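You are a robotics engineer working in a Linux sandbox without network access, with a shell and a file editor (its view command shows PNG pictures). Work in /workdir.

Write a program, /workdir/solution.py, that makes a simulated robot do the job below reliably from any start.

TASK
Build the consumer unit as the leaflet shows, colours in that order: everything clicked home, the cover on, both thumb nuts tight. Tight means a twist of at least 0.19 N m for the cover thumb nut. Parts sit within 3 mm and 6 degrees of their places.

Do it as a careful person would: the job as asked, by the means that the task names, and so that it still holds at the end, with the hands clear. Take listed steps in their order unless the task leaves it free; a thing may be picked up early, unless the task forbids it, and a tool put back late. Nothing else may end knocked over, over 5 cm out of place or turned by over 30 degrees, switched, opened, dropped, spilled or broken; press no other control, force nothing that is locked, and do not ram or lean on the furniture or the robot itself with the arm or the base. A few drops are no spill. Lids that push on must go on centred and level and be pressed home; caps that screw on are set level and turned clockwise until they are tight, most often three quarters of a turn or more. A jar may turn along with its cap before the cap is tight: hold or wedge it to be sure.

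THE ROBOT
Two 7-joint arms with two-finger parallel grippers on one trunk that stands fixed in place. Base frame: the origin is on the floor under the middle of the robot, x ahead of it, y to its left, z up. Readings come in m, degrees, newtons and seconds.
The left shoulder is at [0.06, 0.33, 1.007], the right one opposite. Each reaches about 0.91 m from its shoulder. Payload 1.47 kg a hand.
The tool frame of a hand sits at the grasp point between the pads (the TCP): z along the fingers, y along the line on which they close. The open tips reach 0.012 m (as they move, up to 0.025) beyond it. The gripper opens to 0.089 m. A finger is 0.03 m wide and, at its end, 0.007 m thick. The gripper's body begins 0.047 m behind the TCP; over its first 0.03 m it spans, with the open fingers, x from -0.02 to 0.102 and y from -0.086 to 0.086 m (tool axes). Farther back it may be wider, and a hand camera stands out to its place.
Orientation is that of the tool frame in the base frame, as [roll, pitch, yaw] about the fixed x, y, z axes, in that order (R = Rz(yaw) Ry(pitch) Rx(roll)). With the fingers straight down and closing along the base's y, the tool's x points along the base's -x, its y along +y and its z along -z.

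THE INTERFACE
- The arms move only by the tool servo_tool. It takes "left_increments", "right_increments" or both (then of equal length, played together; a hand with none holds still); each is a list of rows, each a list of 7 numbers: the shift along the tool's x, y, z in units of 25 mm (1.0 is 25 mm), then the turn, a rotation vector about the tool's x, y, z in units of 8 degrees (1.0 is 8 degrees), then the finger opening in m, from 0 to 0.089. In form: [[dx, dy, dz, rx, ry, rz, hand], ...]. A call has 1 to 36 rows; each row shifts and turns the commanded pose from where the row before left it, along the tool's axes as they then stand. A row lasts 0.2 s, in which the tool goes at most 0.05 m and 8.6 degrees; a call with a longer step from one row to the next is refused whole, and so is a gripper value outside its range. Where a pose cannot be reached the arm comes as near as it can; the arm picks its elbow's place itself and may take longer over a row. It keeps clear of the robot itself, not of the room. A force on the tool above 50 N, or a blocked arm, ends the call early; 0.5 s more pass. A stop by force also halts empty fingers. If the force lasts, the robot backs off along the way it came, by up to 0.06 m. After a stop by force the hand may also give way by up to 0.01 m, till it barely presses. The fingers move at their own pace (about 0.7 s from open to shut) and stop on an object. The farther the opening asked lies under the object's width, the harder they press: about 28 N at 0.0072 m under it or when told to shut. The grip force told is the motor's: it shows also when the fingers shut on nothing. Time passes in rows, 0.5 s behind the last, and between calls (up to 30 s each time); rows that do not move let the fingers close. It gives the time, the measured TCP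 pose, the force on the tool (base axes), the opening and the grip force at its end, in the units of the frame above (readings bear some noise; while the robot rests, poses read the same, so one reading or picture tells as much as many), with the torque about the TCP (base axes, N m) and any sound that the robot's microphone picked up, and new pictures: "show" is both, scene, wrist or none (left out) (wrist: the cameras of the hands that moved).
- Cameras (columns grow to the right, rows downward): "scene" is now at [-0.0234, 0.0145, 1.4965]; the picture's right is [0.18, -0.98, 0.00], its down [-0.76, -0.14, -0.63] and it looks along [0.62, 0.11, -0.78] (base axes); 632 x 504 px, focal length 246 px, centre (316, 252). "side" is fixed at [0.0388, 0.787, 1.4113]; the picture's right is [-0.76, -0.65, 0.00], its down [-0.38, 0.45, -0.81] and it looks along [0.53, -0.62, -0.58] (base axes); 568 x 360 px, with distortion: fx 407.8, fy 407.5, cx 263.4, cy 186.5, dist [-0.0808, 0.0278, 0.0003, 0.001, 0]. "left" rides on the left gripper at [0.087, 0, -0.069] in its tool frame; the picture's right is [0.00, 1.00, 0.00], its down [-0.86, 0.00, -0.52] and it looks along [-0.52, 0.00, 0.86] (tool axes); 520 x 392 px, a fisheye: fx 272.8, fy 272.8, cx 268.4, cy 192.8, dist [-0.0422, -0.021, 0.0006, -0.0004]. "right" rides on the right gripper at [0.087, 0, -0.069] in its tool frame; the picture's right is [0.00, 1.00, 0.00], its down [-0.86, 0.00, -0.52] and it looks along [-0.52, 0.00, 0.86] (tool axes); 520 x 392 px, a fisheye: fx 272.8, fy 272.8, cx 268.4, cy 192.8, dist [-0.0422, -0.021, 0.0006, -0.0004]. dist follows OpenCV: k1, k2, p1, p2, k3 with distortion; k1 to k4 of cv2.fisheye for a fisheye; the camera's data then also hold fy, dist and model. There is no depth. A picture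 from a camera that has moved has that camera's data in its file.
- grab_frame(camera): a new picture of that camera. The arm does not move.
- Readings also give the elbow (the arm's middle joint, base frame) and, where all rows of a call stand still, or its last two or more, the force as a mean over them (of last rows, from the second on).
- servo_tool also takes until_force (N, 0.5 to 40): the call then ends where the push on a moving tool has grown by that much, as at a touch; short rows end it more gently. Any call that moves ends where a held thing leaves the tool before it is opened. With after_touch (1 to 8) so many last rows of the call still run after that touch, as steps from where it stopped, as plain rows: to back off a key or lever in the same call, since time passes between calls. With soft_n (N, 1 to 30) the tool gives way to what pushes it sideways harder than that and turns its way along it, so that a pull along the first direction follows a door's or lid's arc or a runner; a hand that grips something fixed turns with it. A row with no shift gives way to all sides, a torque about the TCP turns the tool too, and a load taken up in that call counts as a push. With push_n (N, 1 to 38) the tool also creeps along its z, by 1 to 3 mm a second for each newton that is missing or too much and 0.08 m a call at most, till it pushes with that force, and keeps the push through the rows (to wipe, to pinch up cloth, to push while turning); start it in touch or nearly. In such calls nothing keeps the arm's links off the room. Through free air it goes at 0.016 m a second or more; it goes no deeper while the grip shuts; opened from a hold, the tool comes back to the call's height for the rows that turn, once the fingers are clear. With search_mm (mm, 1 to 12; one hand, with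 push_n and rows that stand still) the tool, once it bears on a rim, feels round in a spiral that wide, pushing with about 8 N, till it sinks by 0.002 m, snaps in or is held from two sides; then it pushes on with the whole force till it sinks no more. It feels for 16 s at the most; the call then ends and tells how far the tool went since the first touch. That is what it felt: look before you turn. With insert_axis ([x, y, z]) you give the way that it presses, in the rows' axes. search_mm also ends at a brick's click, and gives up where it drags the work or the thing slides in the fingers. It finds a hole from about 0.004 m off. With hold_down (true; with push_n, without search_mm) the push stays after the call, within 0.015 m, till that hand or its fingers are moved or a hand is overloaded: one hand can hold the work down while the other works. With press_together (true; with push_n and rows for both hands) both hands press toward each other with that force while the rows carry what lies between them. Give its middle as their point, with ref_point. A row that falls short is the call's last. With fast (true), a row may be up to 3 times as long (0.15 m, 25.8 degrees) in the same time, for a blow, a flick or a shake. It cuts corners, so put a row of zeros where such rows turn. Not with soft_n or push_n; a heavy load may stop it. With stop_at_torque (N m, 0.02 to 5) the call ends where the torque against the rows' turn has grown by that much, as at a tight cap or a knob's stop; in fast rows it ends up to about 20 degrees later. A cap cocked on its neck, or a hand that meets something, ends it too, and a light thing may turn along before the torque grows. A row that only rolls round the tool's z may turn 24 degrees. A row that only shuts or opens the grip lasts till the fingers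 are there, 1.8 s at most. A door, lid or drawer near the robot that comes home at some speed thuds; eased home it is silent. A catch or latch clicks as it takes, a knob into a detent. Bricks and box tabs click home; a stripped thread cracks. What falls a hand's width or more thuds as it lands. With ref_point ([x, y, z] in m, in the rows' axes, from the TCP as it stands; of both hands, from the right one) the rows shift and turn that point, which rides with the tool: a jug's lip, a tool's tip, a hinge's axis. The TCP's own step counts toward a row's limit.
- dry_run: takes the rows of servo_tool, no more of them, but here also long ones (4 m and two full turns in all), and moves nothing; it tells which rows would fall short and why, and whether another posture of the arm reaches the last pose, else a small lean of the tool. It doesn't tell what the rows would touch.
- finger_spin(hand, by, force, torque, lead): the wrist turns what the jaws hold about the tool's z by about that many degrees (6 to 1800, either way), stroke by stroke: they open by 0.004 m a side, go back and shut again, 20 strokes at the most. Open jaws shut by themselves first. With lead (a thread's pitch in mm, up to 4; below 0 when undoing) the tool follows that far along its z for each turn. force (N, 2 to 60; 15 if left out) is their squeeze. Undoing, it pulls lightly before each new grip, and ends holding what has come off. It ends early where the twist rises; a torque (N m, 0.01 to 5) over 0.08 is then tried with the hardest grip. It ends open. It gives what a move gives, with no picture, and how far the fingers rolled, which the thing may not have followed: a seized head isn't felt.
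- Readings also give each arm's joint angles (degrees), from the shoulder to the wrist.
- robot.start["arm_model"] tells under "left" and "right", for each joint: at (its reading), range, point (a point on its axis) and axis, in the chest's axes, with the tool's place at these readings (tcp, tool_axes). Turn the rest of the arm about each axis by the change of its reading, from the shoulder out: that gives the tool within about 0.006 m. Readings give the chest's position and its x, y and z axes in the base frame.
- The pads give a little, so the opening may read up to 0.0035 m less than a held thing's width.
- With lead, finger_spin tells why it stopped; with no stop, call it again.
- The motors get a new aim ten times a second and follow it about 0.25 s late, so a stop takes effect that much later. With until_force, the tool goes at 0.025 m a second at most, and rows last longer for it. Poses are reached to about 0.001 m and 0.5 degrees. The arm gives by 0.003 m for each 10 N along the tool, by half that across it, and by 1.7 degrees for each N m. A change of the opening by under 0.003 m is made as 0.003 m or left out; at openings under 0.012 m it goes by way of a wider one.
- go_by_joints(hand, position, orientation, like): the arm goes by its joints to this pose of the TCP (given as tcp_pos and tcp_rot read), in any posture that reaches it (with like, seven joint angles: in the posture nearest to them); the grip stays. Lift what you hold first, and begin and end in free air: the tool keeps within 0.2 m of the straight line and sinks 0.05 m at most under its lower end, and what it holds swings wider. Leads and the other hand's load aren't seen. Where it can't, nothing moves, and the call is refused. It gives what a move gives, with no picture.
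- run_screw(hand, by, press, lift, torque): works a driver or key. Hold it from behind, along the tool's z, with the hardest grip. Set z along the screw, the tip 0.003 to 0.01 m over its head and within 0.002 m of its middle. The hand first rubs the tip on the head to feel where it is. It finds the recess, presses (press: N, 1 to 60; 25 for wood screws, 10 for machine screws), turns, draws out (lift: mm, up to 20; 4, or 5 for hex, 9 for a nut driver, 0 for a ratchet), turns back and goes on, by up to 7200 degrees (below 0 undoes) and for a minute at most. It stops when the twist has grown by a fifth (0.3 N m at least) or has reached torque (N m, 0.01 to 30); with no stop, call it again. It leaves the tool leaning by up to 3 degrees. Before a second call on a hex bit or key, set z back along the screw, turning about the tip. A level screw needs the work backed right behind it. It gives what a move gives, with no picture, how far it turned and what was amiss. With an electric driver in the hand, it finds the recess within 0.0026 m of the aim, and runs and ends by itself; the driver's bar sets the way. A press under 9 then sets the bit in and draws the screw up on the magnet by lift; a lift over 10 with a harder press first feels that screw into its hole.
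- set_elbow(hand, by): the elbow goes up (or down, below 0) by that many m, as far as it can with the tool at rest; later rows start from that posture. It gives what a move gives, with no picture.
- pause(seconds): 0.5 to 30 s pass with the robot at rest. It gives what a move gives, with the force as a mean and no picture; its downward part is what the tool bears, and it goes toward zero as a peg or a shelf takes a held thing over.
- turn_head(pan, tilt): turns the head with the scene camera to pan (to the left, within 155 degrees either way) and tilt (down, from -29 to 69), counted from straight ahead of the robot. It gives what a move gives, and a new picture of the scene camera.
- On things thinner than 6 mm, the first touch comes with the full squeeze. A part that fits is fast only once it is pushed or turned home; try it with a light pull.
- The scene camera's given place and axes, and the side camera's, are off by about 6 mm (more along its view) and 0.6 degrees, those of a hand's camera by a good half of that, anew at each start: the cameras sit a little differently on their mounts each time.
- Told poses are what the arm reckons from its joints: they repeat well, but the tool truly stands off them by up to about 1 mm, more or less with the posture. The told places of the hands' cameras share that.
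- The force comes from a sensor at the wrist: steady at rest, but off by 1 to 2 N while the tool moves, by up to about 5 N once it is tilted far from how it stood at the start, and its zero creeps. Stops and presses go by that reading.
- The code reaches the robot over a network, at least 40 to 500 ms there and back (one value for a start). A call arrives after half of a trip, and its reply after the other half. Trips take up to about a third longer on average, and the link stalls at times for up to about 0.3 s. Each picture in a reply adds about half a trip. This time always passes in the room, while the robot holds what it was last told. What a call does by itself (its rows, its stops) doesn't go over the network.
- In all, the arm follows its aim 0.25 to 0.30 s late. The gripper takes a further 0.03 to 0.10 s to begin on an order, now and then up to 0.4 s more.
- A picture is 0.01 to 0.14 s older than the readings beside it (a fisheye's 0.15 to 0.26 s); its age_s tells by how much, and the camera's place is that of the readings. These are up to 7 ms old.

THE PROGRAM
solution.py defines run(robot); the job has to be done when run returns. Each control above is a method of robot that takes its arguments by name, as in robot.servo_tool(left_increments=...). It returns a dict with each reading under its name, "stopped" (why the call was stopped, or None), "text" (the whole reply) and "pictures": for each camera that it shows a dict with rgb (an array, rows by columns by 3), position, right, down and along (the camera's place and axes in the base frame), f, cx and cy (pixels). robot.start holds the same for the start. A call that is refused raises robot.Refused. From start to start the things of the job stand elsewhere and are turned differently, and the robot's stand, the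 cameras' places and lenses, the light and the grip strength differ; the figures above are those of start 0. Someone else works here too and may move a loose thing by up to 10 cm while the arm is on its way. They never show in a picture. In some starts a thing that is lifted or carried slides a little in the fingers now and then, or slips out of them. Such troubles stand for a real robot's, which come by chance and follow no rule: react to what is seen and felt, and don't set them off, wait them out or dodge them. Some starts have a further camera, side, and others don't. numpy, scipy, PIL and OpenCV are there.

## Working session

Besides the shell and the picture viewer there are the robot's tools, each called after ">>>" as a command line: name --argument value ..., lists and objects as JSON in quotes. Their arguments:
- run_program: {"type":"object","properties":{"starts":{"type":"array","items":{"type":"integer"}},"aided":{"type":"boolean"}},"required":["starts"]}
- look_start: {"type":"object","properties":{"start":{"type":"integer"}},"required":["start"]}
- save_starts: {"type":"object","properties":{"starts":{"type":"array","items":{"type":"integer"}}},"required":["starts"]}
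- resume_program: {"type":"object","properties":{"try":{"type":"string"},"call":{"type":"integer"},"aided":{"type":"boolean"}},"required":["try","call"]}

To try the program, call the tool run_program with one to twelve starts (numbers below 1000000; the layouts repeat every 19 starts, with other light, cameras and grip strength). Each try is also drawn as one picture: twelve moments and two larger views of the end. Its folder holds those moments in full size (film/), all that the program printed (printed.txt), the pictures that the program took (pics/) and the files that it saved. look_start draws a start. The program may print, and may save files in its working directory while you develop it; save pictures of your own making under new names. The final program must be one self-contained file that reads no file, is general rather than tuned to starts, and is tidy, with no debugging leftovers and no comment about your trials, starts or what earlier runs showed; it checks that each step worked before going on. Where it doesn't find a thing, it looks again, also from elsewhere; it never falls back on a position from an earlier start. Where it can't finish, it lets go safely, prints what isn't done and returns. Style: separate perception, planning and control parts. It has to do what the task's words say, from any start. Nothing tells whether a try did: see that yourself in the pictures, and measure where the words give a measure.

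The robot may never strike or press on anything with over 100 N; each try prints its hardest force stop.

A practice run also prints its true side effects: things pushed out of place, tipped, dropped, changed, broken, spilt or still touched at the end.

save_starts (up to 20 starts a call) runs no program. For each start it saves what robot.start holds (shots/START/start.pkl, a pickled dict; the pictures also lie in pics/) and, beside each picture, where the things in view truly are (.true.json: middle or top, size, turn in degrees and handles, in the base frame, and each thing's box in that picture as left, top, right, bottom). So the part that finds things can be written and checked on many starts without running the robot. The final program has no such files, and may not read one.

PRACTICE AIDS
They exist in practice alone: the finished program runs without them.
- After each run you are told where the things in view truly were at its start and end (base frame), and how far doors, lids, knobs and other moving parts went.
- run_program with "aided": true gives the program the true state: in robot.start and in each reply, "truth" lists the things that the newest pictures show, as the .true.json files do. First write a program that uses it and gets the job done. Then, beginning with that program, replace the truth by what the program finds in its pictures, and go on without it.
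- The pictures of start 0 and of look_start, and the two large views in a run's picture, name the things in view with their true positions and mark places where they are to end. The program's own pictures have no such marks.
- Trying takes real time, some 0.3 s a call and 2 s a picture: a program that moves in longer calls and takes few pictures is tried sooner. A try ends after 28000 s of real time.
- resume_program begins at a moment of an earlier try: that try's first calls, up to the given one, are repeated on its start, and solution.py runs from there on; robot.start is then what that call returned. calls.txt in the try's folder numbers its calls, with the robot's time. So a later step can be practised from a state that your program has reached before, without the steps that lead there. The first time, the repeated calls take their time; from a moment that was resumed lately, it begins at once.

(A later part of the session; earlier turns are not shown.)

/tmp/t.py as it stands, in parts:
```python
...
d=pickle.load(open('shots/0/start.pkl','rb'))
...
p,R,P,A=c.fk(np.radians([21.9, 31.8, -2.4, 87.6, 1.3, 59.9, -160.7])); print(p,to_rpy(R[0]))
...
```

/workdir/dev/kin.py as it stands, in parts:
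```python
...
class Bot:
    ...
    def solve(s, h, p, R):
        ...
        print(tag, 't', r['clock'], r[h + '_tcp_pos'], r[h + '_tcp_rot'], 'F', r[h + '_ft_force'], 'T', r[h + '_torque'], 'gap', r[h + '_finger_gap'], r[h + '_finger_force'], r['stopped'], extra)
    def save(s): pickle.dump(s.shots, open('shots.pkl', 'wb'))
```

View /workdir/v/a.png

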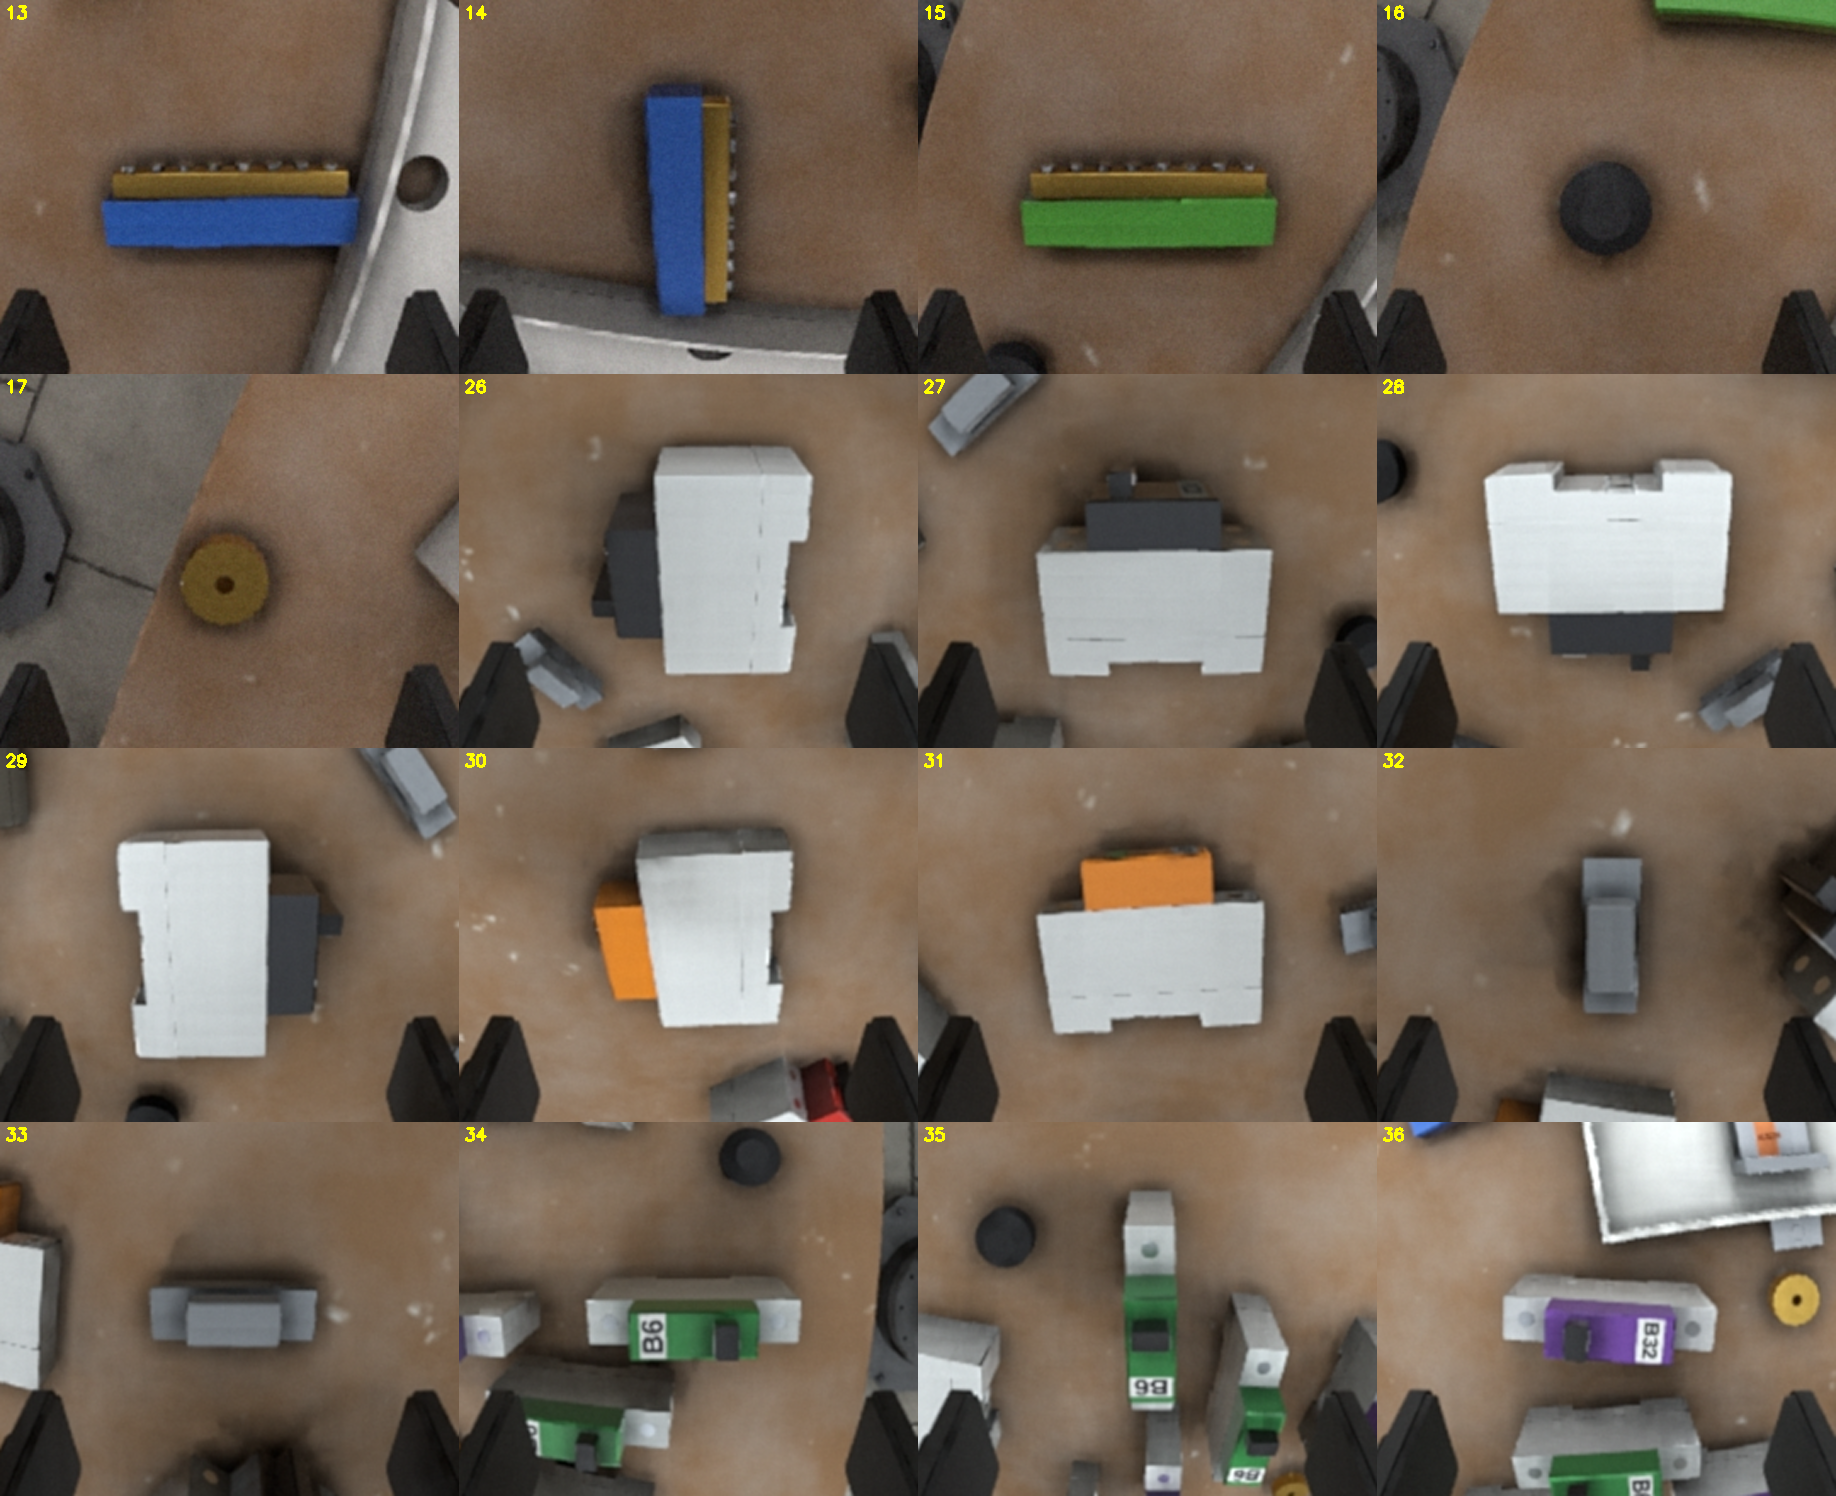

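```bash
cd /workdir; cat > dev/cam.py <<'EOF'
import numpy as np, cv2, pickle
from scipy.spatial.transform import Rotation as Rot
from scipy.optimize import least_squares
def ortho(R):
    u,_,vt=np.linalg.svd(R); return u@vt
class View:
    def __init__(s,d,mount=np.zeros(6)):
        s.d=d; s.rgb=d['rgb']; s.R0=ortho(np.array([d['right'],d['down'],d['along']]).T); s.p0=np.array(d['position'])
        s.f=np.array([d['f'],d.get('fy',d['f'])]); s.c=np.array([d['cx'],d['cy']]); s.k=np.array(d['dist']); s.set(mount)
    def set(s,m):
        s.R=s.R0@Rot.from_rotvec(m[3:]).as_matrix(); s.p=s.p0+s.R0@m[:3]
    def project(s,X):
        v=(X-s.p)@s.R; r=np.hypot(v[...,0],v[...,1])+1e-12; t=np.arctan2(r,v[...,2]); t2=t*t; k=s.k
        td=t*(1+t2*(k[0]+t2*(k[1]+t2*(k[2]+t2*k[3]))))
        return v[...,:2]*(td/r)[...,None]*s.f+s.c
    def rays(s,uv):
        q=(np.asarray(uv,float)-s.c)/s.f; td=np.hypot(q[...,0],q[...,1])+1e-12; t=td.copy(); k=s.k
        for _ in range(12):
            t2=t*t; t=np.minimum(td/(1+t2*(k[0]+t2*(k[1]+t2*(k[2]+t2*k[3])))),1.45)
        return np.concatenate([q*(np.sin(t)/td)[...,None],np.cos(t)[...,None]],-1)@s.R.T
    def plane(s,o,ex,ey,w,h,res):
        g=np.stack(np.meshgrid(np.arange(w),np.arange(h)),-1)*res
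        uv=s.project(np.array(o)+g[...,:1]*np.array(ex)+g[...,1:]*np.array(ey)).astype(np.float32)
        return cv2.remap(s.rgb,uv[...,0],uv[...,1],cv2.INTER_CUBIC),uv
EOF
cat > dev/ba.py <<'EOF'
import sys; sys.path.insert(0,'dev')
from cam import *
np.set_printoptions(precision=2,suppress=True)
S=pickle.load(open(sys.argv[1],'rb'))
out={}
for hand in ('left','right'):
    V=[View(d) for d in S if d['hand']==hand]
    if not V: continue
    sift=cv2.SIFT_create(contrastThreshold=0.012)
    F=[]
    for v in V:
        im,uv=v.plane([0.40,-0.55,0.745],[1,0,0],[0,1,0],700,1500,0.0008)
        m=((uv[...,0]>5)&(uv[...,0]<515)&(uv[...,1]>5)&(uv[...,1]<320)&(np.hypot(uv[...,0]-268,uv[...,1]-193)<240)&~((uv[...,1]>225)&(np.abs(uv[...,0]-268)>90))).astype(np.uint8)
        kp,de=sift.detectAndCompute(cv2.cvtColor(im,cv2.COLOR_RGB2GRAY),m)
        pt=np.array([k.pt for k in kp])-0.25
        X=np.array([0.40,-0.55,0.745])+np.c_[pt*0.0008,np.zeros(len(pt))]
        F.append((pt,v.project(X),de))
    M=[]
    for i in range(len(V)):
        for j in range(i):
            if np.linalg.norm(V[i].p-V[j].p)<0.02: continue
            mask=(np.linalg.norm(F[i][0][:,None]-F[j][0][None],axis=2)<25).astype(np.uint8)
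            D=np.sqrt(np.maximum((F[i][2]**2).sum(1)[:,None]+(F[j][2]**2).sum(1)[None]-2*F[i][2]@F[j][2].T,0))
            D[mask==0]=1e4
            b=D.argmin(1); s=np.sort(D,1)
            ok=(s[:,0]<200)&(s[:,0]<0.7*s[:,1])
            if ok.sum()>3: M.append((i,j,F[i][1][ok],F[j][1][b[ok]]))
    print(hand,len(M),sum(len(m[2]) for m in M))
    def res(x,full=False):
        for k,v in enumerate(V):
            v.set(x[:6]*1e-3)
            if len(x)>6: v.p=v.p+x[6+6*k:9+6*k]*1e-3; v.R=Rot.from_rotvec(x[9+6*k:12+6*k]*1e-3).as_matrix()@v.R
        r=[];Z=[]
        for i,j,a,b in M:
            ra,rb=V[i].rays(a),V[j].rays(b); n=np.cross(ra,rb); nn=np.linalg.norm(n,axis=1); bb=V[j].p-V[i].p
            r.append(n@bb/nn*1e3)
            Z.append(V[i].p[2]+ra[:,2]*(np.cross(bb,rb)*n).sum(1)/nn**2)
        if full: return np.concatenate(r),np.concatenate(Z)
        return np.concatenate(r+[x[:6]/20]+([x[6:].reshape(-1,6).ravel()/np.tile([1,1,1,3,3,3],len(V))] if len(x)>6 else []))
    x=np.zeros(6); print('before',np.median(np.abs(res(x))))
    for sc in (2,0.7,0.4): x=least_squares(res,x,loss='cauchy',f_scale=sc).x
    r,Z=res(x,True); print(x,np.median(np.abs(r)))
    h,e=np.histogram(Z[np.abs(r)<0.5],np.arange(0.735,0.752,0.001)); print(h)
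    y=least_squares(res,np.r_[x,np.zeros(6*len(V))],loss='cauchy',f_scale=0.4,max_nfev=15).x
    r,Z=res(y,True); print(y[:6],np.median(np.abs(r))); print(y[6:].reshape(-1,6).std(0))
    h,e=np.histogram(Z[np.abs(r)<0.5],np.arange(0.735,0.752,0.001)); print(h)
    out[hand]=(y[:6]*1e-3,[(v.p,v.R) for v in V])
pickle.dump(out,open(sys.argv[1].replace('shots.pkl','cal.pkl'),'wb'))
EOF
time python3 dev/ba.py runs/006_start0/shots.pkl
```

```text
left 144 3811
before 3.292690783732929
[ 3.92 -0.57  1.34 -2.96 -7.31  3.13] 2.4411095504180755
[  7   3   4  22  48  31   3   7   9  16  13  44 230 156  34  22  22]
[ 2.98 19.72 66.53 -1.05 -0.97 -5.79] 1.5319585475314106
[20.31 51.52 18.5   6.21  5.13  9.19]
[1 0 0 0 1 1 1 1 3 1 2 1 2 5 3 6 9]
right 87 1455
before 1.5693024925405619
[-0.01  4.09 -5.42 -8.82  4.58 -2.69] 0.3634636886867412
[  0   0   9  25 169 319  37   9   3   0   3   0   1   1   5   3   1]
[ 0.32  4.11 -3.84 -6.85  3.5  -3.16] 0.24387746590422388
[0.23 0.29 0.29 0.22 0.3  0.86]
[  1   4  17 109 417  42   8   2   4   1   1   1   2   4   3   3   0]
real	2m20.616s
user	2m36.686s
sys	0m0.898s
```

```bash
cd /workdir; cat > /tmp/t.py <<'EOF'
import sys; sys.path.insert(0,'dev')
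from cam import *
S=pickle.load(open('runs/006_start0/shots.pkl','rb'))
ims=[]
for i in range(12):
    v=View(S[i]); im,uv=v.plane([0.82,0.31,0.745],[0,-1,0],[-1,0,0],460,340,0.0008); im=im.copy()
    for x in range(0,460,50): im[:,x]=im[:,x]//2+np.array([0,127,127],np.uint8)
    for x in range(0,340,50): im[x]=im[x]//2+np.array([0,127,127],np.uint8)
    ims.append(im)
m=np.vstack([np.hstack(ims[k:k+4]) for k in (0,4,8)]); cv2.imwrite('v/a.png',m[:,:,::-1])
for d in S[:21]:
    p,R=d['tcp']; v=View(d); print(np.round(R.T@(v.p-p)*1000,1),np.round(R.T@v.R[:,2],4),d['age_s'])
EOF
python3 /tmp/t.py | head -8
```

```text
[ 86.6  -0.2 -69. ] [-5.178e-01 -2.000e-04  8.555e-01] 0.193
[ 86.5   0.2 -69. ] [-5.181e-01 -4.000e-04  8.553e-01] 0.188
[ 86.8   0.3 -69. ] [-5.181e-01  3.000e-04  8.553e-01] 0.19
[ 86.7   0.4 -69.2] [-5.179e-01  4.000e-04  8.555e-01] 0.191
[ 86.5   0.2 -69.3] [-5.173e-01 -2.000e-04  8.558e-01] 0.216
[ 86.6  -0.5 -68.7] [-5.167e-01  4.000e-04  8.562e-01] 0.2
[ 86.8  -0.3 -69.1] [-5.172e-01 -5.000e-04  8.559e-01] 0.208
[ 86.3  -0.2 -69.1] [-0.5169 -0.0009  0.8561] 0.209
```

View /workdir/v/a.png

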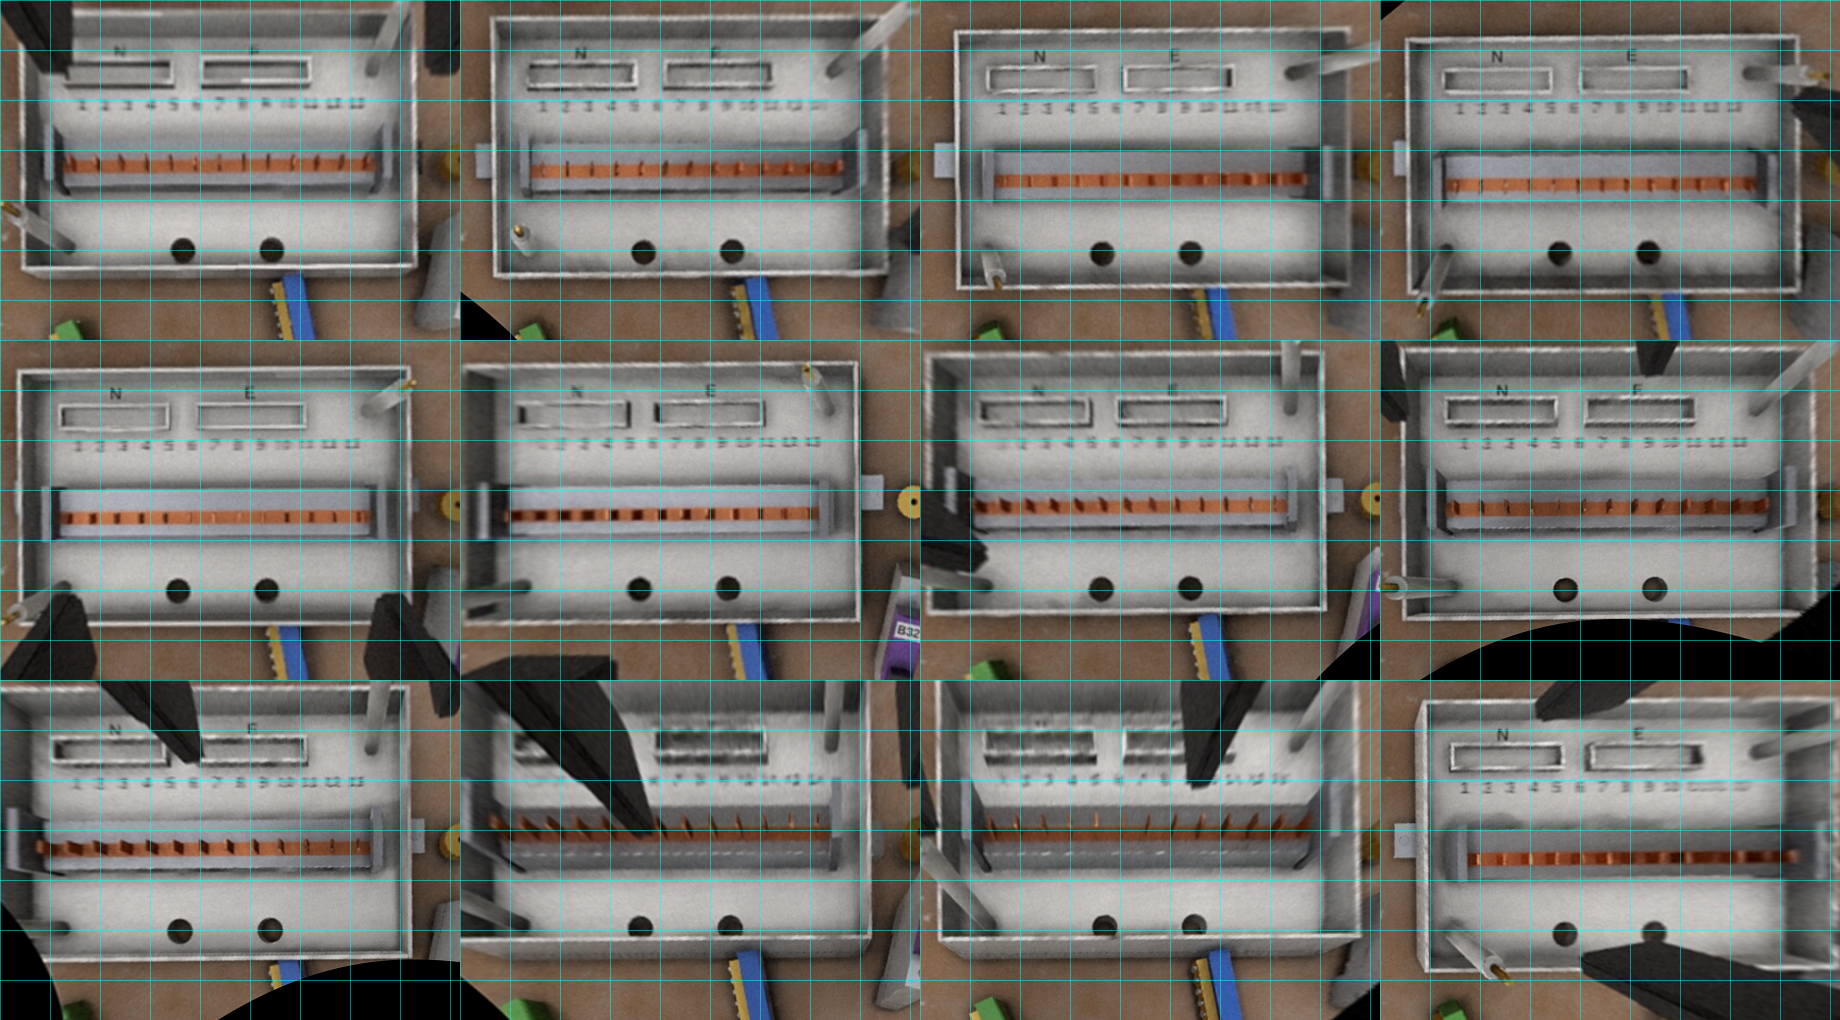

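```bash
cd /workdir; cat > dev/fit.py <<'EOF'
import sys; sys.path.insert(0,'dev')
from cam import *
from scipy.ndimage import map_coordinates
np.set_printoptions(precision=2,suppress=True,linewidth=170)
def box(x0,x1,y0,y1,z0,z1): return ('b',np.array([[min(x0,x1),min(y0,y1),z0],[max(x0,x1),max(y0,y1),z1]])*1e-3)
def drum(x,y,r,z0,z1): return ('c',np.array([x,y,r,z0,z1])*1e-3)
def ring(x,y,r,z): return ('r',np.array([x,y,r,z,z])*1e-3)
def samples(solids,counts=None,sp=0.003,eye=None):
    P=[];T=[];C=[];it=iter(counts or [])
    def n(L):
        k=next(it) if counts else max(2,int(L/sp)); C.append(k); return (np.arange(k)+0.5)/k
    for kind,b in solids:
        if kind=='b':
            for a in range(3):
                f=n(b[1,a]-b[0,a])
                for i in (0,1):
                    for j in (0,1):
                        p=np.zeros((len(f),3)); p[:,a]=b[0,a]+f*(b[1,a]-b[0,a]); p[:,(a+1)%3]=b[i,(a+1)%3]; p[:,(a+2)%3]=b[j,(a+2)%3]
                        P.append(p); T.append(np.tile(np.eye(3)[a],(len(f),1)))
        else:
            x,y,r,z0,z1=b; a=n(max(2*np.pi*r*1.5,0.03))*2*np.pi
            for z in ((z0,z1) if kind=='c' else (z0,)):
                P.append(np.c_[x+r*np.cos(a),y+r*np.sin(a),np.full(len(a),z)]); T.append(np.c_[-np.sin(a),np.cos(a),0*a])
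            if kind=='c':
                f=n((z1-z0)*1.5); a0=np.arctan2(eye[1]-y,eye[0]-x); da=np.arccos(min(1,r/np.hypot(eye[1]-y,eye[0]-x)))
                for a in (a0+da,a0-da):
                    P.append(np.c_[np.full(len(f),x+r*np.cos(a)),np.full(len(f),y+r*np.sin(a)),z0+f*(z1-z0)]); T.append(np.tile([0,0,1.],(len(f),1)))
    return np.concatenate(P),np.concatenate(T),C
def inside(solids,P):
    m=np.zeros(len(P),bool)
    for kind,b in solids:
        if kind=='b': m|=((P>b[0])&(P<b[1])).all(1)
        elif kind=='c': m|=(np.hypot(P[:,0]-b[0],P[:,1]-b[1])<b[2])&(P[:,2]>b[3])&(P[:,2]<b[4])
    return m
def cast(solids,o,D):
    t=np.full(len(D),np.inf); D=np.where(np.abs(D)<1e-9,1e-9,D)
    for kind,b in solids:
        if kind=='b':
            a,c=(b[0]-o)/D,(b[1]-o)/D; t0=np.minimum(a,c).max(1); t1=np.maximum(a,c).min(1)
        elif kind=='c':
            q=o[:2]-b[:2]; A=(D[:,:2]**2).sum(1); B=D[:,:2]@q; disc=B*B-A*(q@q-b[2]**2); sq=np.sqrt(np.maximum(disc,0))
            a,c=(b[3]-o[2])/D[:,2],(b[4]-o[2])/D[:,2]
            t0=np.maximum((-B-sq)/A,np.minimum(a,c)); t1=np.where(disc>0,np.minimum((-B+sq)/A,np.maximum(a,c)),-1)
        else: continue
        t=np.where((t1-t0>2e-3)&(t0>0),np.minimum(t,t0),t)
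    return t
def selfmask(uv,gap=0.089):
    u,v=uv[...,0],uv[...,1]
    return (u>4)&(u<515)&(v>4)&(v<325)&(np.hypot(u-268,v-193)<255)&~((v>228)&(np.abs(u-268)>85))
def match(v,solids,R,t,reach,sp=0.003,mask=selfmask):
    eye=R.T@(v.p-t); P,T,C=samples(solids,sp=sp,eye=eye)
    a=np.cross(T,[0.0,0,1]); a[np.abs(T[:,2])>0.9]=[1,0,0]; b=np.cross(T,a)
    occ=np.stack([inside(solids,P+2e-4*(i*a+j*b)) for i in (1,-1) for j in (1,-1)],1).sum(1)
    isring=np.concatenate([np.full(len(samples([s],sp=sp,eye=eye)[0]),s[0]=='r') for s in solids])
    ok=((occ!=2)&(occ!=4))|isring
    d=np.linalg.norm(P-eye,axis=1)
    ok&=cast(solids,eye,P-eye)>1-0.0008/d
    W=P@R.T+t; uv=v.project(W); tt=v.project(W+1e-4*T@R.T)-uv; L=np.linalg.norm(tt,axis=1); tt/=L[:,None]+1e-12
    ok&=mask(uv)&(L/1e-4*d/273>0.3)
    idx=np.where(ok)[0]; uv=uv[idx]; tt=tt[idx]; nn=np.c_[-tt[:,1],tt[:,0]]
    s=np.arange(-reach-1,reach+1.01,0.5)
    if not hasattr(v,'img'): v.img=cv2.GaussianBlur(np.log(v.rgb.astype(np.float32)+20),(0,0),0.6)
    prof=0
    for k in (-1.2,0,1.2):
        g=(uv[:,None]+s[None,:,None]*nn[:,None]+k*tt[:,None]).astype(np.float32)
        prof=prof+cv2.remap(cv2.GaussianBlur(v.rgb.astype(np.float32),(0,0),0.6),g[...,0],g[...,1],cv2.INTER_CUBIC)/3
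    G=np.linalg.norm(prof[:,2:]-prof[:,:-2],axis=2); s=s[1:-1]
    pk=(G[:,1:-1]>=G[:,:-2])&(G[:,1:-1]>G[:,2:])
    sc=np.where(pk,G[:,1:-1]*np.exp(-0.5*(s[1:-1]/(0.7*reach))**2),0); k=sc.argmax(1)+1; r=np.arange(len(k))
    g0,g1,g2=G[r,k-1],G[r,k],G[r,k+1]; off=s[k]+0.25*(g0-g2)/(g0-2*g1+g2-1e-9)
    good=(sc.max(1)>0)&(g1>7)
    return dict(C=C,idx=idx[good],uv=(uv+off[:,None]*nn)[good],n=nn[good],w=np.minimum(g1[good]/30,1),eye=eye,all=uv)
def fit(V,model,par,free,posef,reaches=(5,3,2,1.5),mount=None,jitter=False,sp=0.003,mask=selfmask):
    names=list(free); x=np.r_[[par[k] for k in names],mount if mount is not None else [],np.zeros(6*len(V) if jitter else 0)]; n=len(names)
    x0=x.copy()
    def apply(x):
        p=dict(par); p.update(zip(names,x))
        if mount is not None:
            for k,v in enumerate(V):
                v.set(x[n:n+6]*1e-3)
                if jitter: j=x[n+6+6*k:n+12+6*k]*1e-3; v.p=v.p+j[:3]; v.R=Rot.from_rotvec(j[3:]).as_matrix()@v.R
        return p
    for reach in reaches:
        p=apply(x); R,t=posef(p); M=[match(v,model(p),R,t,reach,sp,mask) for v in V]
        def one(p,k,cache):
            v,m=V[k],M[k]; R,t=posef(p)
            P=cache[k] if cache else samples(model(p),m['C'],eye=m['eye'])[0][m['idx']]
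            return ((v.project(P@R.T+t)-m['uv'])*m['n']).sum(1)
        w0=np.concatenate([m['w'] for m in M])
        def res(x,cache=None):
            p=apply(x); return np.concatenate([one(p,k,cache) for k in range(len(V))])
        for it in range(3):
            p=apply(x); cache=[samples(model(p),m['C'],eye=m['eye'])[0][m['idx']] for m in M]
            r=res(x,cache)
            if it==0: J=np.stack([(res(x+0.01*np.eye(len(x))[i],cache if i>=n or names[i][0]=='_' else None)-r)/0.01 for i in range(len(x))],1)
            w=w0/(1+(r/(0.3*reach))**2)
            pri=np.full(len(x),1e-2)
            if jitter: pri[n+6:]=np.tile([30,30,30,10,10,10],len(V))
            x=x-np.linalg.solve((J.T*w)@J+np.diag(pri),(J.T*w)@r+pri*(x-x0))
        r=res(x); print('reach',reach,'n',len(r),'med',round(np.median(np.abs(r)),3))
    p=apply(x); print({k:round(float(p[k]),2) for k in names})
    if mount is not None: print('mount',x[n:n+6], 'jit',x[n+6:].reshape(-1,6).std(0) if jitter else '')
    return p,(x[n:n+6] if mount is not None else None)
def draw(V,solids,R,t,fn,sc=2,cols=2,crop=None,mask=selfmask):
    ims=[]
    for v in V:
        m=match(v,solids,R,t,1.5,0.0015,mask); im=cv2.resize(v.rgb[:,:,::-1],None,fx=sc,fy=sc,interpolation=cv2.INTER_CUBIC).copy()
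        for u in (m['all']+0.5)*sc-0.5: cv2.circle(im,(int(u[0]*16),int(u[1]*16)),8,(255,0,255),-1,cv2.LINE_AA,4)
        if crop:
            c=np.clip((m['all'].mean(0)*sc).astype(int),crop//2,np.array(im.shape[1::-1])-crop//2); im=im[c[1]-crop//2:c[1]+crop//2,c[0]-crop//2:c[0]+crop//2]
        ims.append(im)
    while len(ims)%cols: ims.append(0*ims[0])
    cv2.imwrite(fn,np.vstack([np.hstack(ims[k:k+cols]) for k in range(0,len(ims),cols)]))
def planar(p): return Rot.from_euler('z',p['_yaw'],degrees=True).as_matrix(),np.array([p['_x'],p['_y'],p['_z']])*1e-3
EOF
cat > dev/fitbase.py <<'EOF'
from fit import *
S=pickle.load(open('runs/006_start0/shots.pkl','rb'))
V=[View(S[i]) for i in (0,1,2,3,4,5,6,7,8,11,12)]
def model(p):
    g=type('o',(),p); L,W,T=g.L/2,g.W/2,g.T
    s=[box(-L,L,-W,W,0,g.fl),box(-L,L,W-T,W,0,g.H),box(-L,L,-W,-W+T,0,g.H),box(L-T,L,-W,W,0,g.H),box(-L,-L+T,-W,W,0,g.H)]
    s+=[box(g.rx-g.rl,g.rx+g.rl,g.ry-g.rw,g.ry+g.rw,g.fl,g.rz),box(g.rx-g.bl,g.rx+g.bl,g.ry-g.bw,g.ry+g.bw,g.rz,g.bz)]
    for k in (-1,1): s+=[box(g.rx+k*g.rl,g.rx+k*(g.rl+g.et),g.ry-g.ew,g.ry+g.ew,g.fl,g.ez),ring(k*g.hx,g.hy,g.hr,g.fl),drum(k*g.px,k*g.py,g.pr,g.fl,g.pz),drum(k*g.px,k*g.py,g.sr,g.pz,g.sz)]
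    for x in (g.nx,g.ex):
        a,b,t=g.sl,g.sw,g.st
        s+=[box(x-a-t,x+a+t,g.sy+b,g.sy+b+t,g.fl,g.sh),box(x-a-t,x+a+t,g.sy-b-t,g.sy-b,g.fl,g.sh),box(x-a-t,x-a,g.sy-b-t,g.sy+b+t,g.fl,g.sh),box(x+a,x+a+t,g.sy-b-t,g.sy+b+t,g.fl,g.sh)]
    return s
par=dict(_x=690,_y=130,_z=740,_yaw=-90,L=286,W=186,T=3,H=30,fl=7,rx=0,rl=118,ry=-10,rw=17.5,rz=18,bl=115,bw=5,bz=20,et=6,ew=20,ez=32,hx=35,hy=-70,hr=9.5,px=122,py=70,pr=5,pz=62,sr=2.5,sz=74,nx=-82,ex=24,sl=40.5,sw=7.5,st=2.5,sy=70,sh=14)
if __name__=='__main__':
    p,m=fit(V,model,par,['_x','_y','_yaw','L','W','H','fl','ry','rz','bz','hy','hx','sy','nx','ex'],planar,(8,5,3),mount=np.array([3.9,-0.6,1.3,-3,-7,3.]),sp=0.005)
    p,m=fit(V,model,p,[k for k in p if k!='_z'],planar,(6,4,3,2,1.5),mount=m,jitter=True,sp=0.004)
    pickle.dump((p,m,[(v.p,v.R) for v in V]),open('/tmp/base.pkl','wb'))
    draw([V[i] for i in (4,7,9,1)],model(p),*planar(p),'v/a.png',sc=1.8)
EOF
time python3 dev/fitbase.py
```

```text
reach 8 n 10749 med 1.425
reach 5 n 10185 med 0.943
reach 3 n 8975 med 0.55
{'_x': 695.01, '_y': 133.6, '_yaw': -89.85, 'L': 285.99, 'W': 189.09, 'H': 27.76, 'fl': 14.04, 'ry': -12.26, 'rz': 21.5, 'bz': 20.0, 'hy': -74.21, 'hx': 34.24, 'sy': 62.18, 'nx': -79.9, 'ex': 26.12}
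mount [ 4.53 -0.64  0.48 -6.03 -9.75  2.41] jit 
reach 6 n 7799 med 0.798
reach 4 n 7696 med 0.472
reach 3 n 7542 med 0.23
reach 2 n 10476 med 0.256
reach 1.5 n 8254 med 0.258
{'_x': 695.44, '_y': 134.05, '_yaw': -89.88, 'L': 286.96, 'W': 190.34, 'T': -0.15, 'H': 25.05, 'fl': 18.89, 'rx': -1.64, 'rl': 117.31, 'ry': -12.1, 'rw': 17.52, 'rz': 18.39, 'bl': 117.35, 'bw': 4.83, 'bz': 18.54, 'et': 6.61, 'ew': 19.83, 'ez': 31.19, 'hx': 32.38, 'hy': -74.8, 'hr': 8.94, 'px': 122.49, 'py': 71.27, 'pr': 6.03, 'pz': 61.34, 'sr': 2.15, 'sz': 72.05, 'nx': -79.9, 'ex': 26.12, 'sl': 40.5, 'sw': 7.5, 'st': 2.5, 'sy': 62.18, 'sh': 14.0}
mount [ 3.8   0.05  1.43  0.35 -7.01  3.56] jit [0.12 0.14 0.24 0.12 0.11 0.08]
real	0m10.489s
user	0m11.755s
sys	0m0.228s
```

View /workdir/v/a.png

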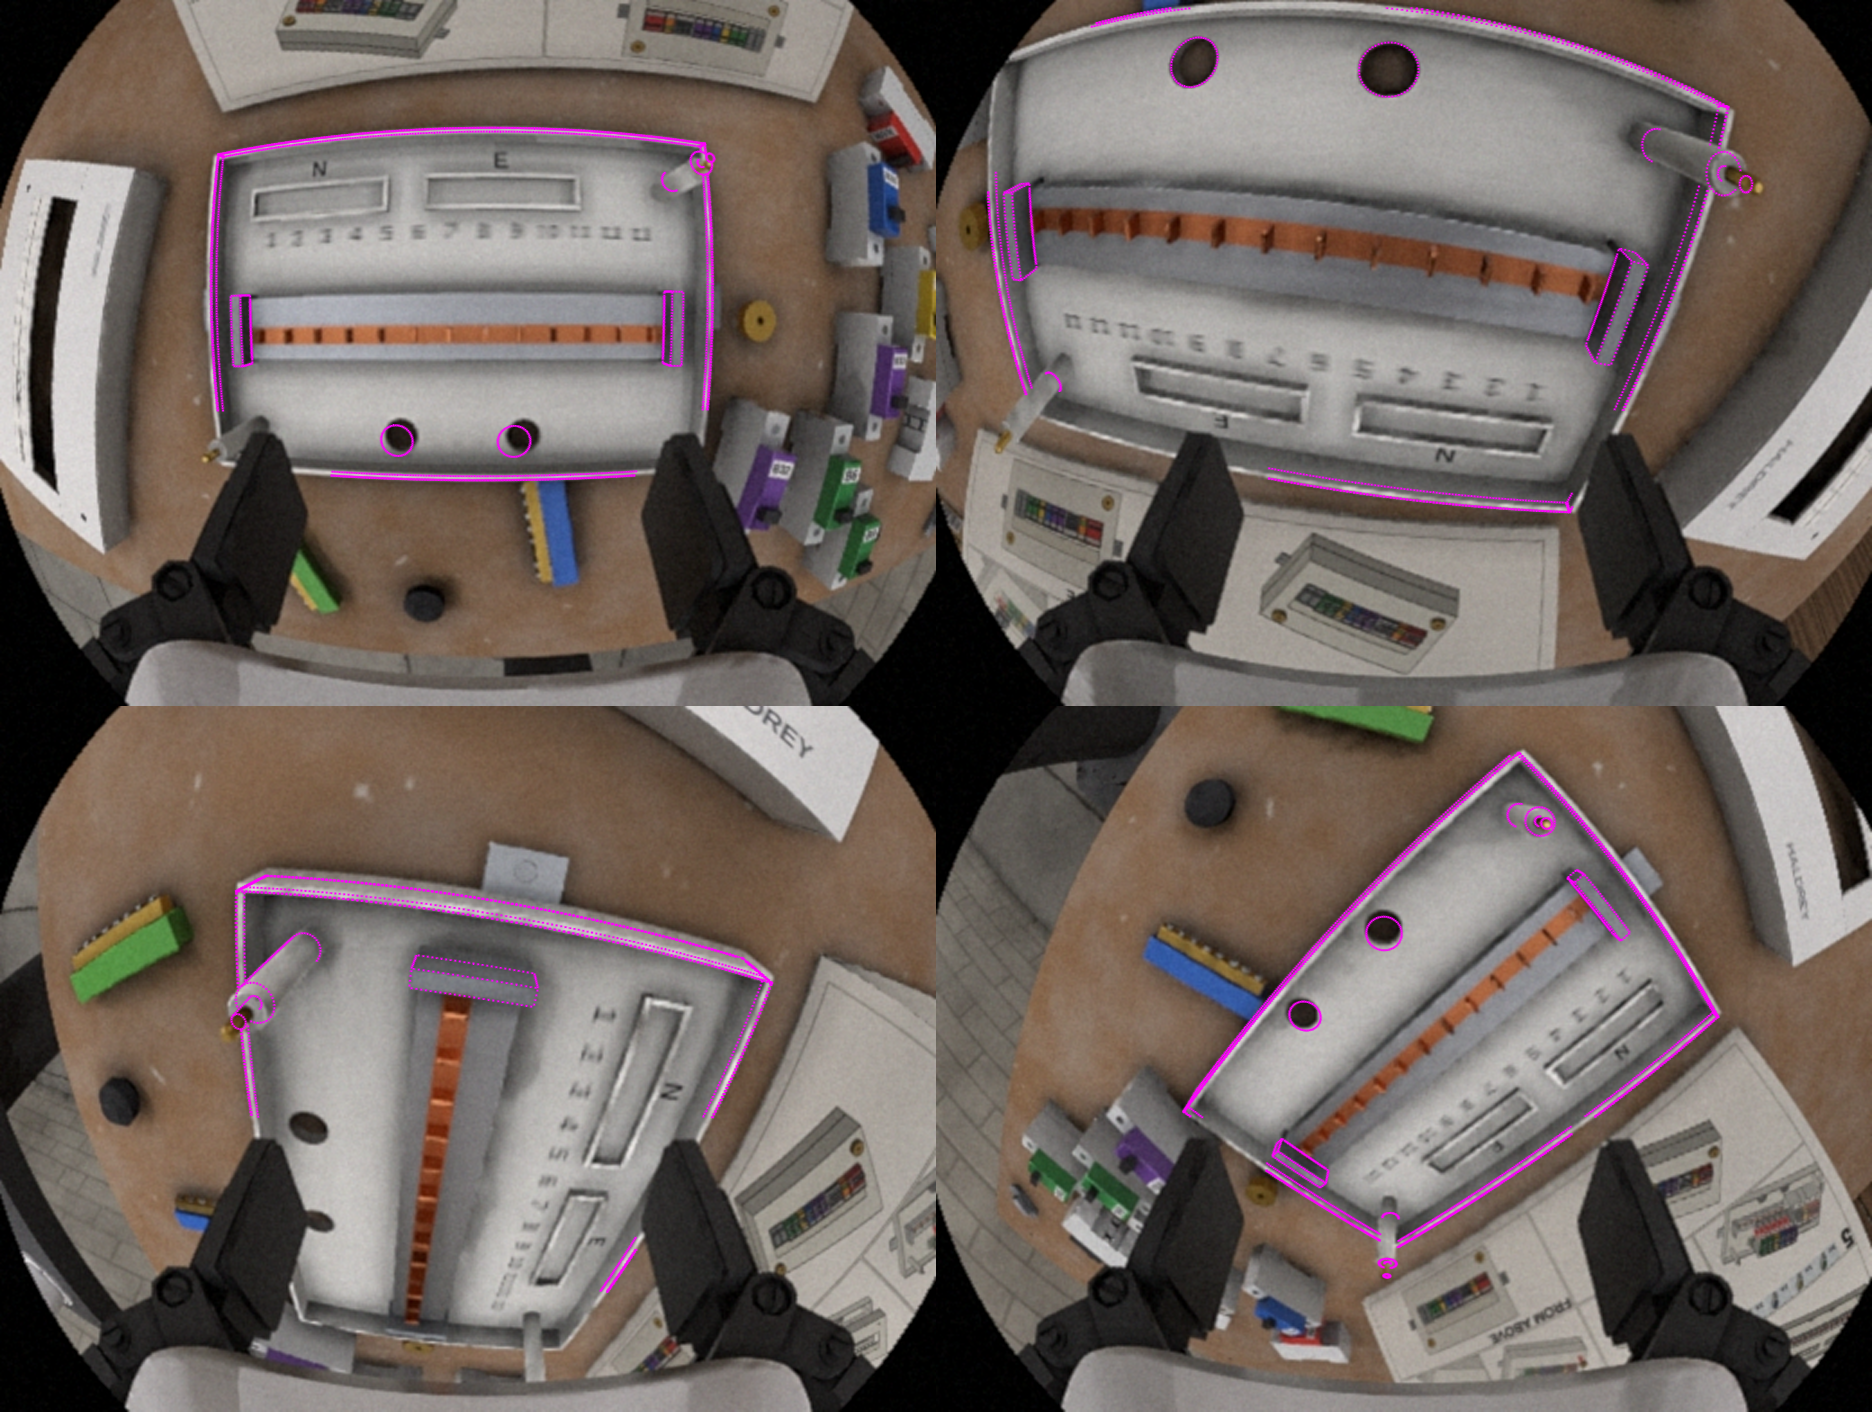

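```bash
cd /workdir; python3 - <<'EOF'
s=open('dev/fitbase.py').read()
s=s[:s.index("par=dict")]+'''par=dict(_x=695.4,_y=134,_z=740,_yaw=-89.9,L=290,W=190,T=3,H=25,fl=8,rx=0,rl=117.5,ry=-12,rw=17.5,rz=18,bl=115,bw=5,bz=19,et=6,ew=20,ez=31,hx=35,hy=-75,hr=9.5,px=124,py=72,pr=6,pz=64,sr=2.5,sz=78,nx=-82,ex=28,sl=40.5,sw=7.5,st=2.5,sy=64,sh=15)
if __name__=='__main__':
    p,m=fit(V,model,par,['_x','_y','_yaw','H','ry','rz','hy','hx','sy','nx','ex','px','py'],planar,(4,3,2),mount=np.array([3.8,0,1.4,0,-7,3.5]),sp=0.004)
    p,m=fit(V,model,p,[k for k in p if k not in('_z','bl')],planar,(3,2,2,1.5,1.5),mount=m,jitter=True,sp=0.003)
    pickle.dump((p,m,[(v.p,v.R) for v in V]),open('/tmp/base.pkl','wb'))
    draw([V[i] for i in (7,9)],model(p),*planar(p),'v/a.png',sc=1.8)
'''
open('dev/fitbase.py','w').write(s)
EOF
time python3 dev/fitbase.py
```

```text
reach 4 n 12147 med 0.85
reach 3 n 10878 med 0.425
reach 2 n 10802 med 0.302
{'_x': 695.28, '_y': 135.6, '_yaw': -89.86, 'H': 25.58, 'ry': -11.91, 'rz': 19.03, 'hy': -74.92, 'hx': 39.88, 'sy': 61.95, 'nx': -78.01, 'ex': 28.15, 'px': 121.2, 'py': 71.69}
mount [ 3.94 -0.55  1.11 -3.35 -7.52  2.91] jit 
reach 3 n 14448 med 0.245
reach 2 n 14693 med 0.225
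reach 2 n 14770 med 0.223
reach 1.5 n 14524 med 0.214
reach 1.5 n 14489 med 0.212
{'_x': 695.35, '_y': 135.61, '_yaw': -89.87, 'L': 289.85, 'W': 190.06, 'T': 3.12, 'H': 25.09, 'fl': 7.58, 'rx': -0.03, 'rl': 117.34, 'ry': -11.96, 'rw': 17.4, 'rz': 18.49, 'bw': 4.78, 'bz': 18.76, 'et': 6.47, 'ew': 19.84, 'ez': 31.1, 'hx': 39.99, 'hy': -74.9, 'hr': 9.61, 'px': 120.07, 'py': 71.94, 'pr': 6.02, 'pz': 64.67, 'sr': 1.57, 'sz': 78.32, 'nx': -77.92, 'ex': 28.0, 'sl': 40.1, 'sw': 7.47, 'st': 2.86, 'sy': 62.07, 'sh': 12.99}
mount [ 4.02 -0.36  1.75 -1.56 -7.86  3.09] jit [0.12 0.1  0.2  0.09 0.13 0.08]
real	0m10.683s
user	0m12.046s
sys	0m0.251s
```

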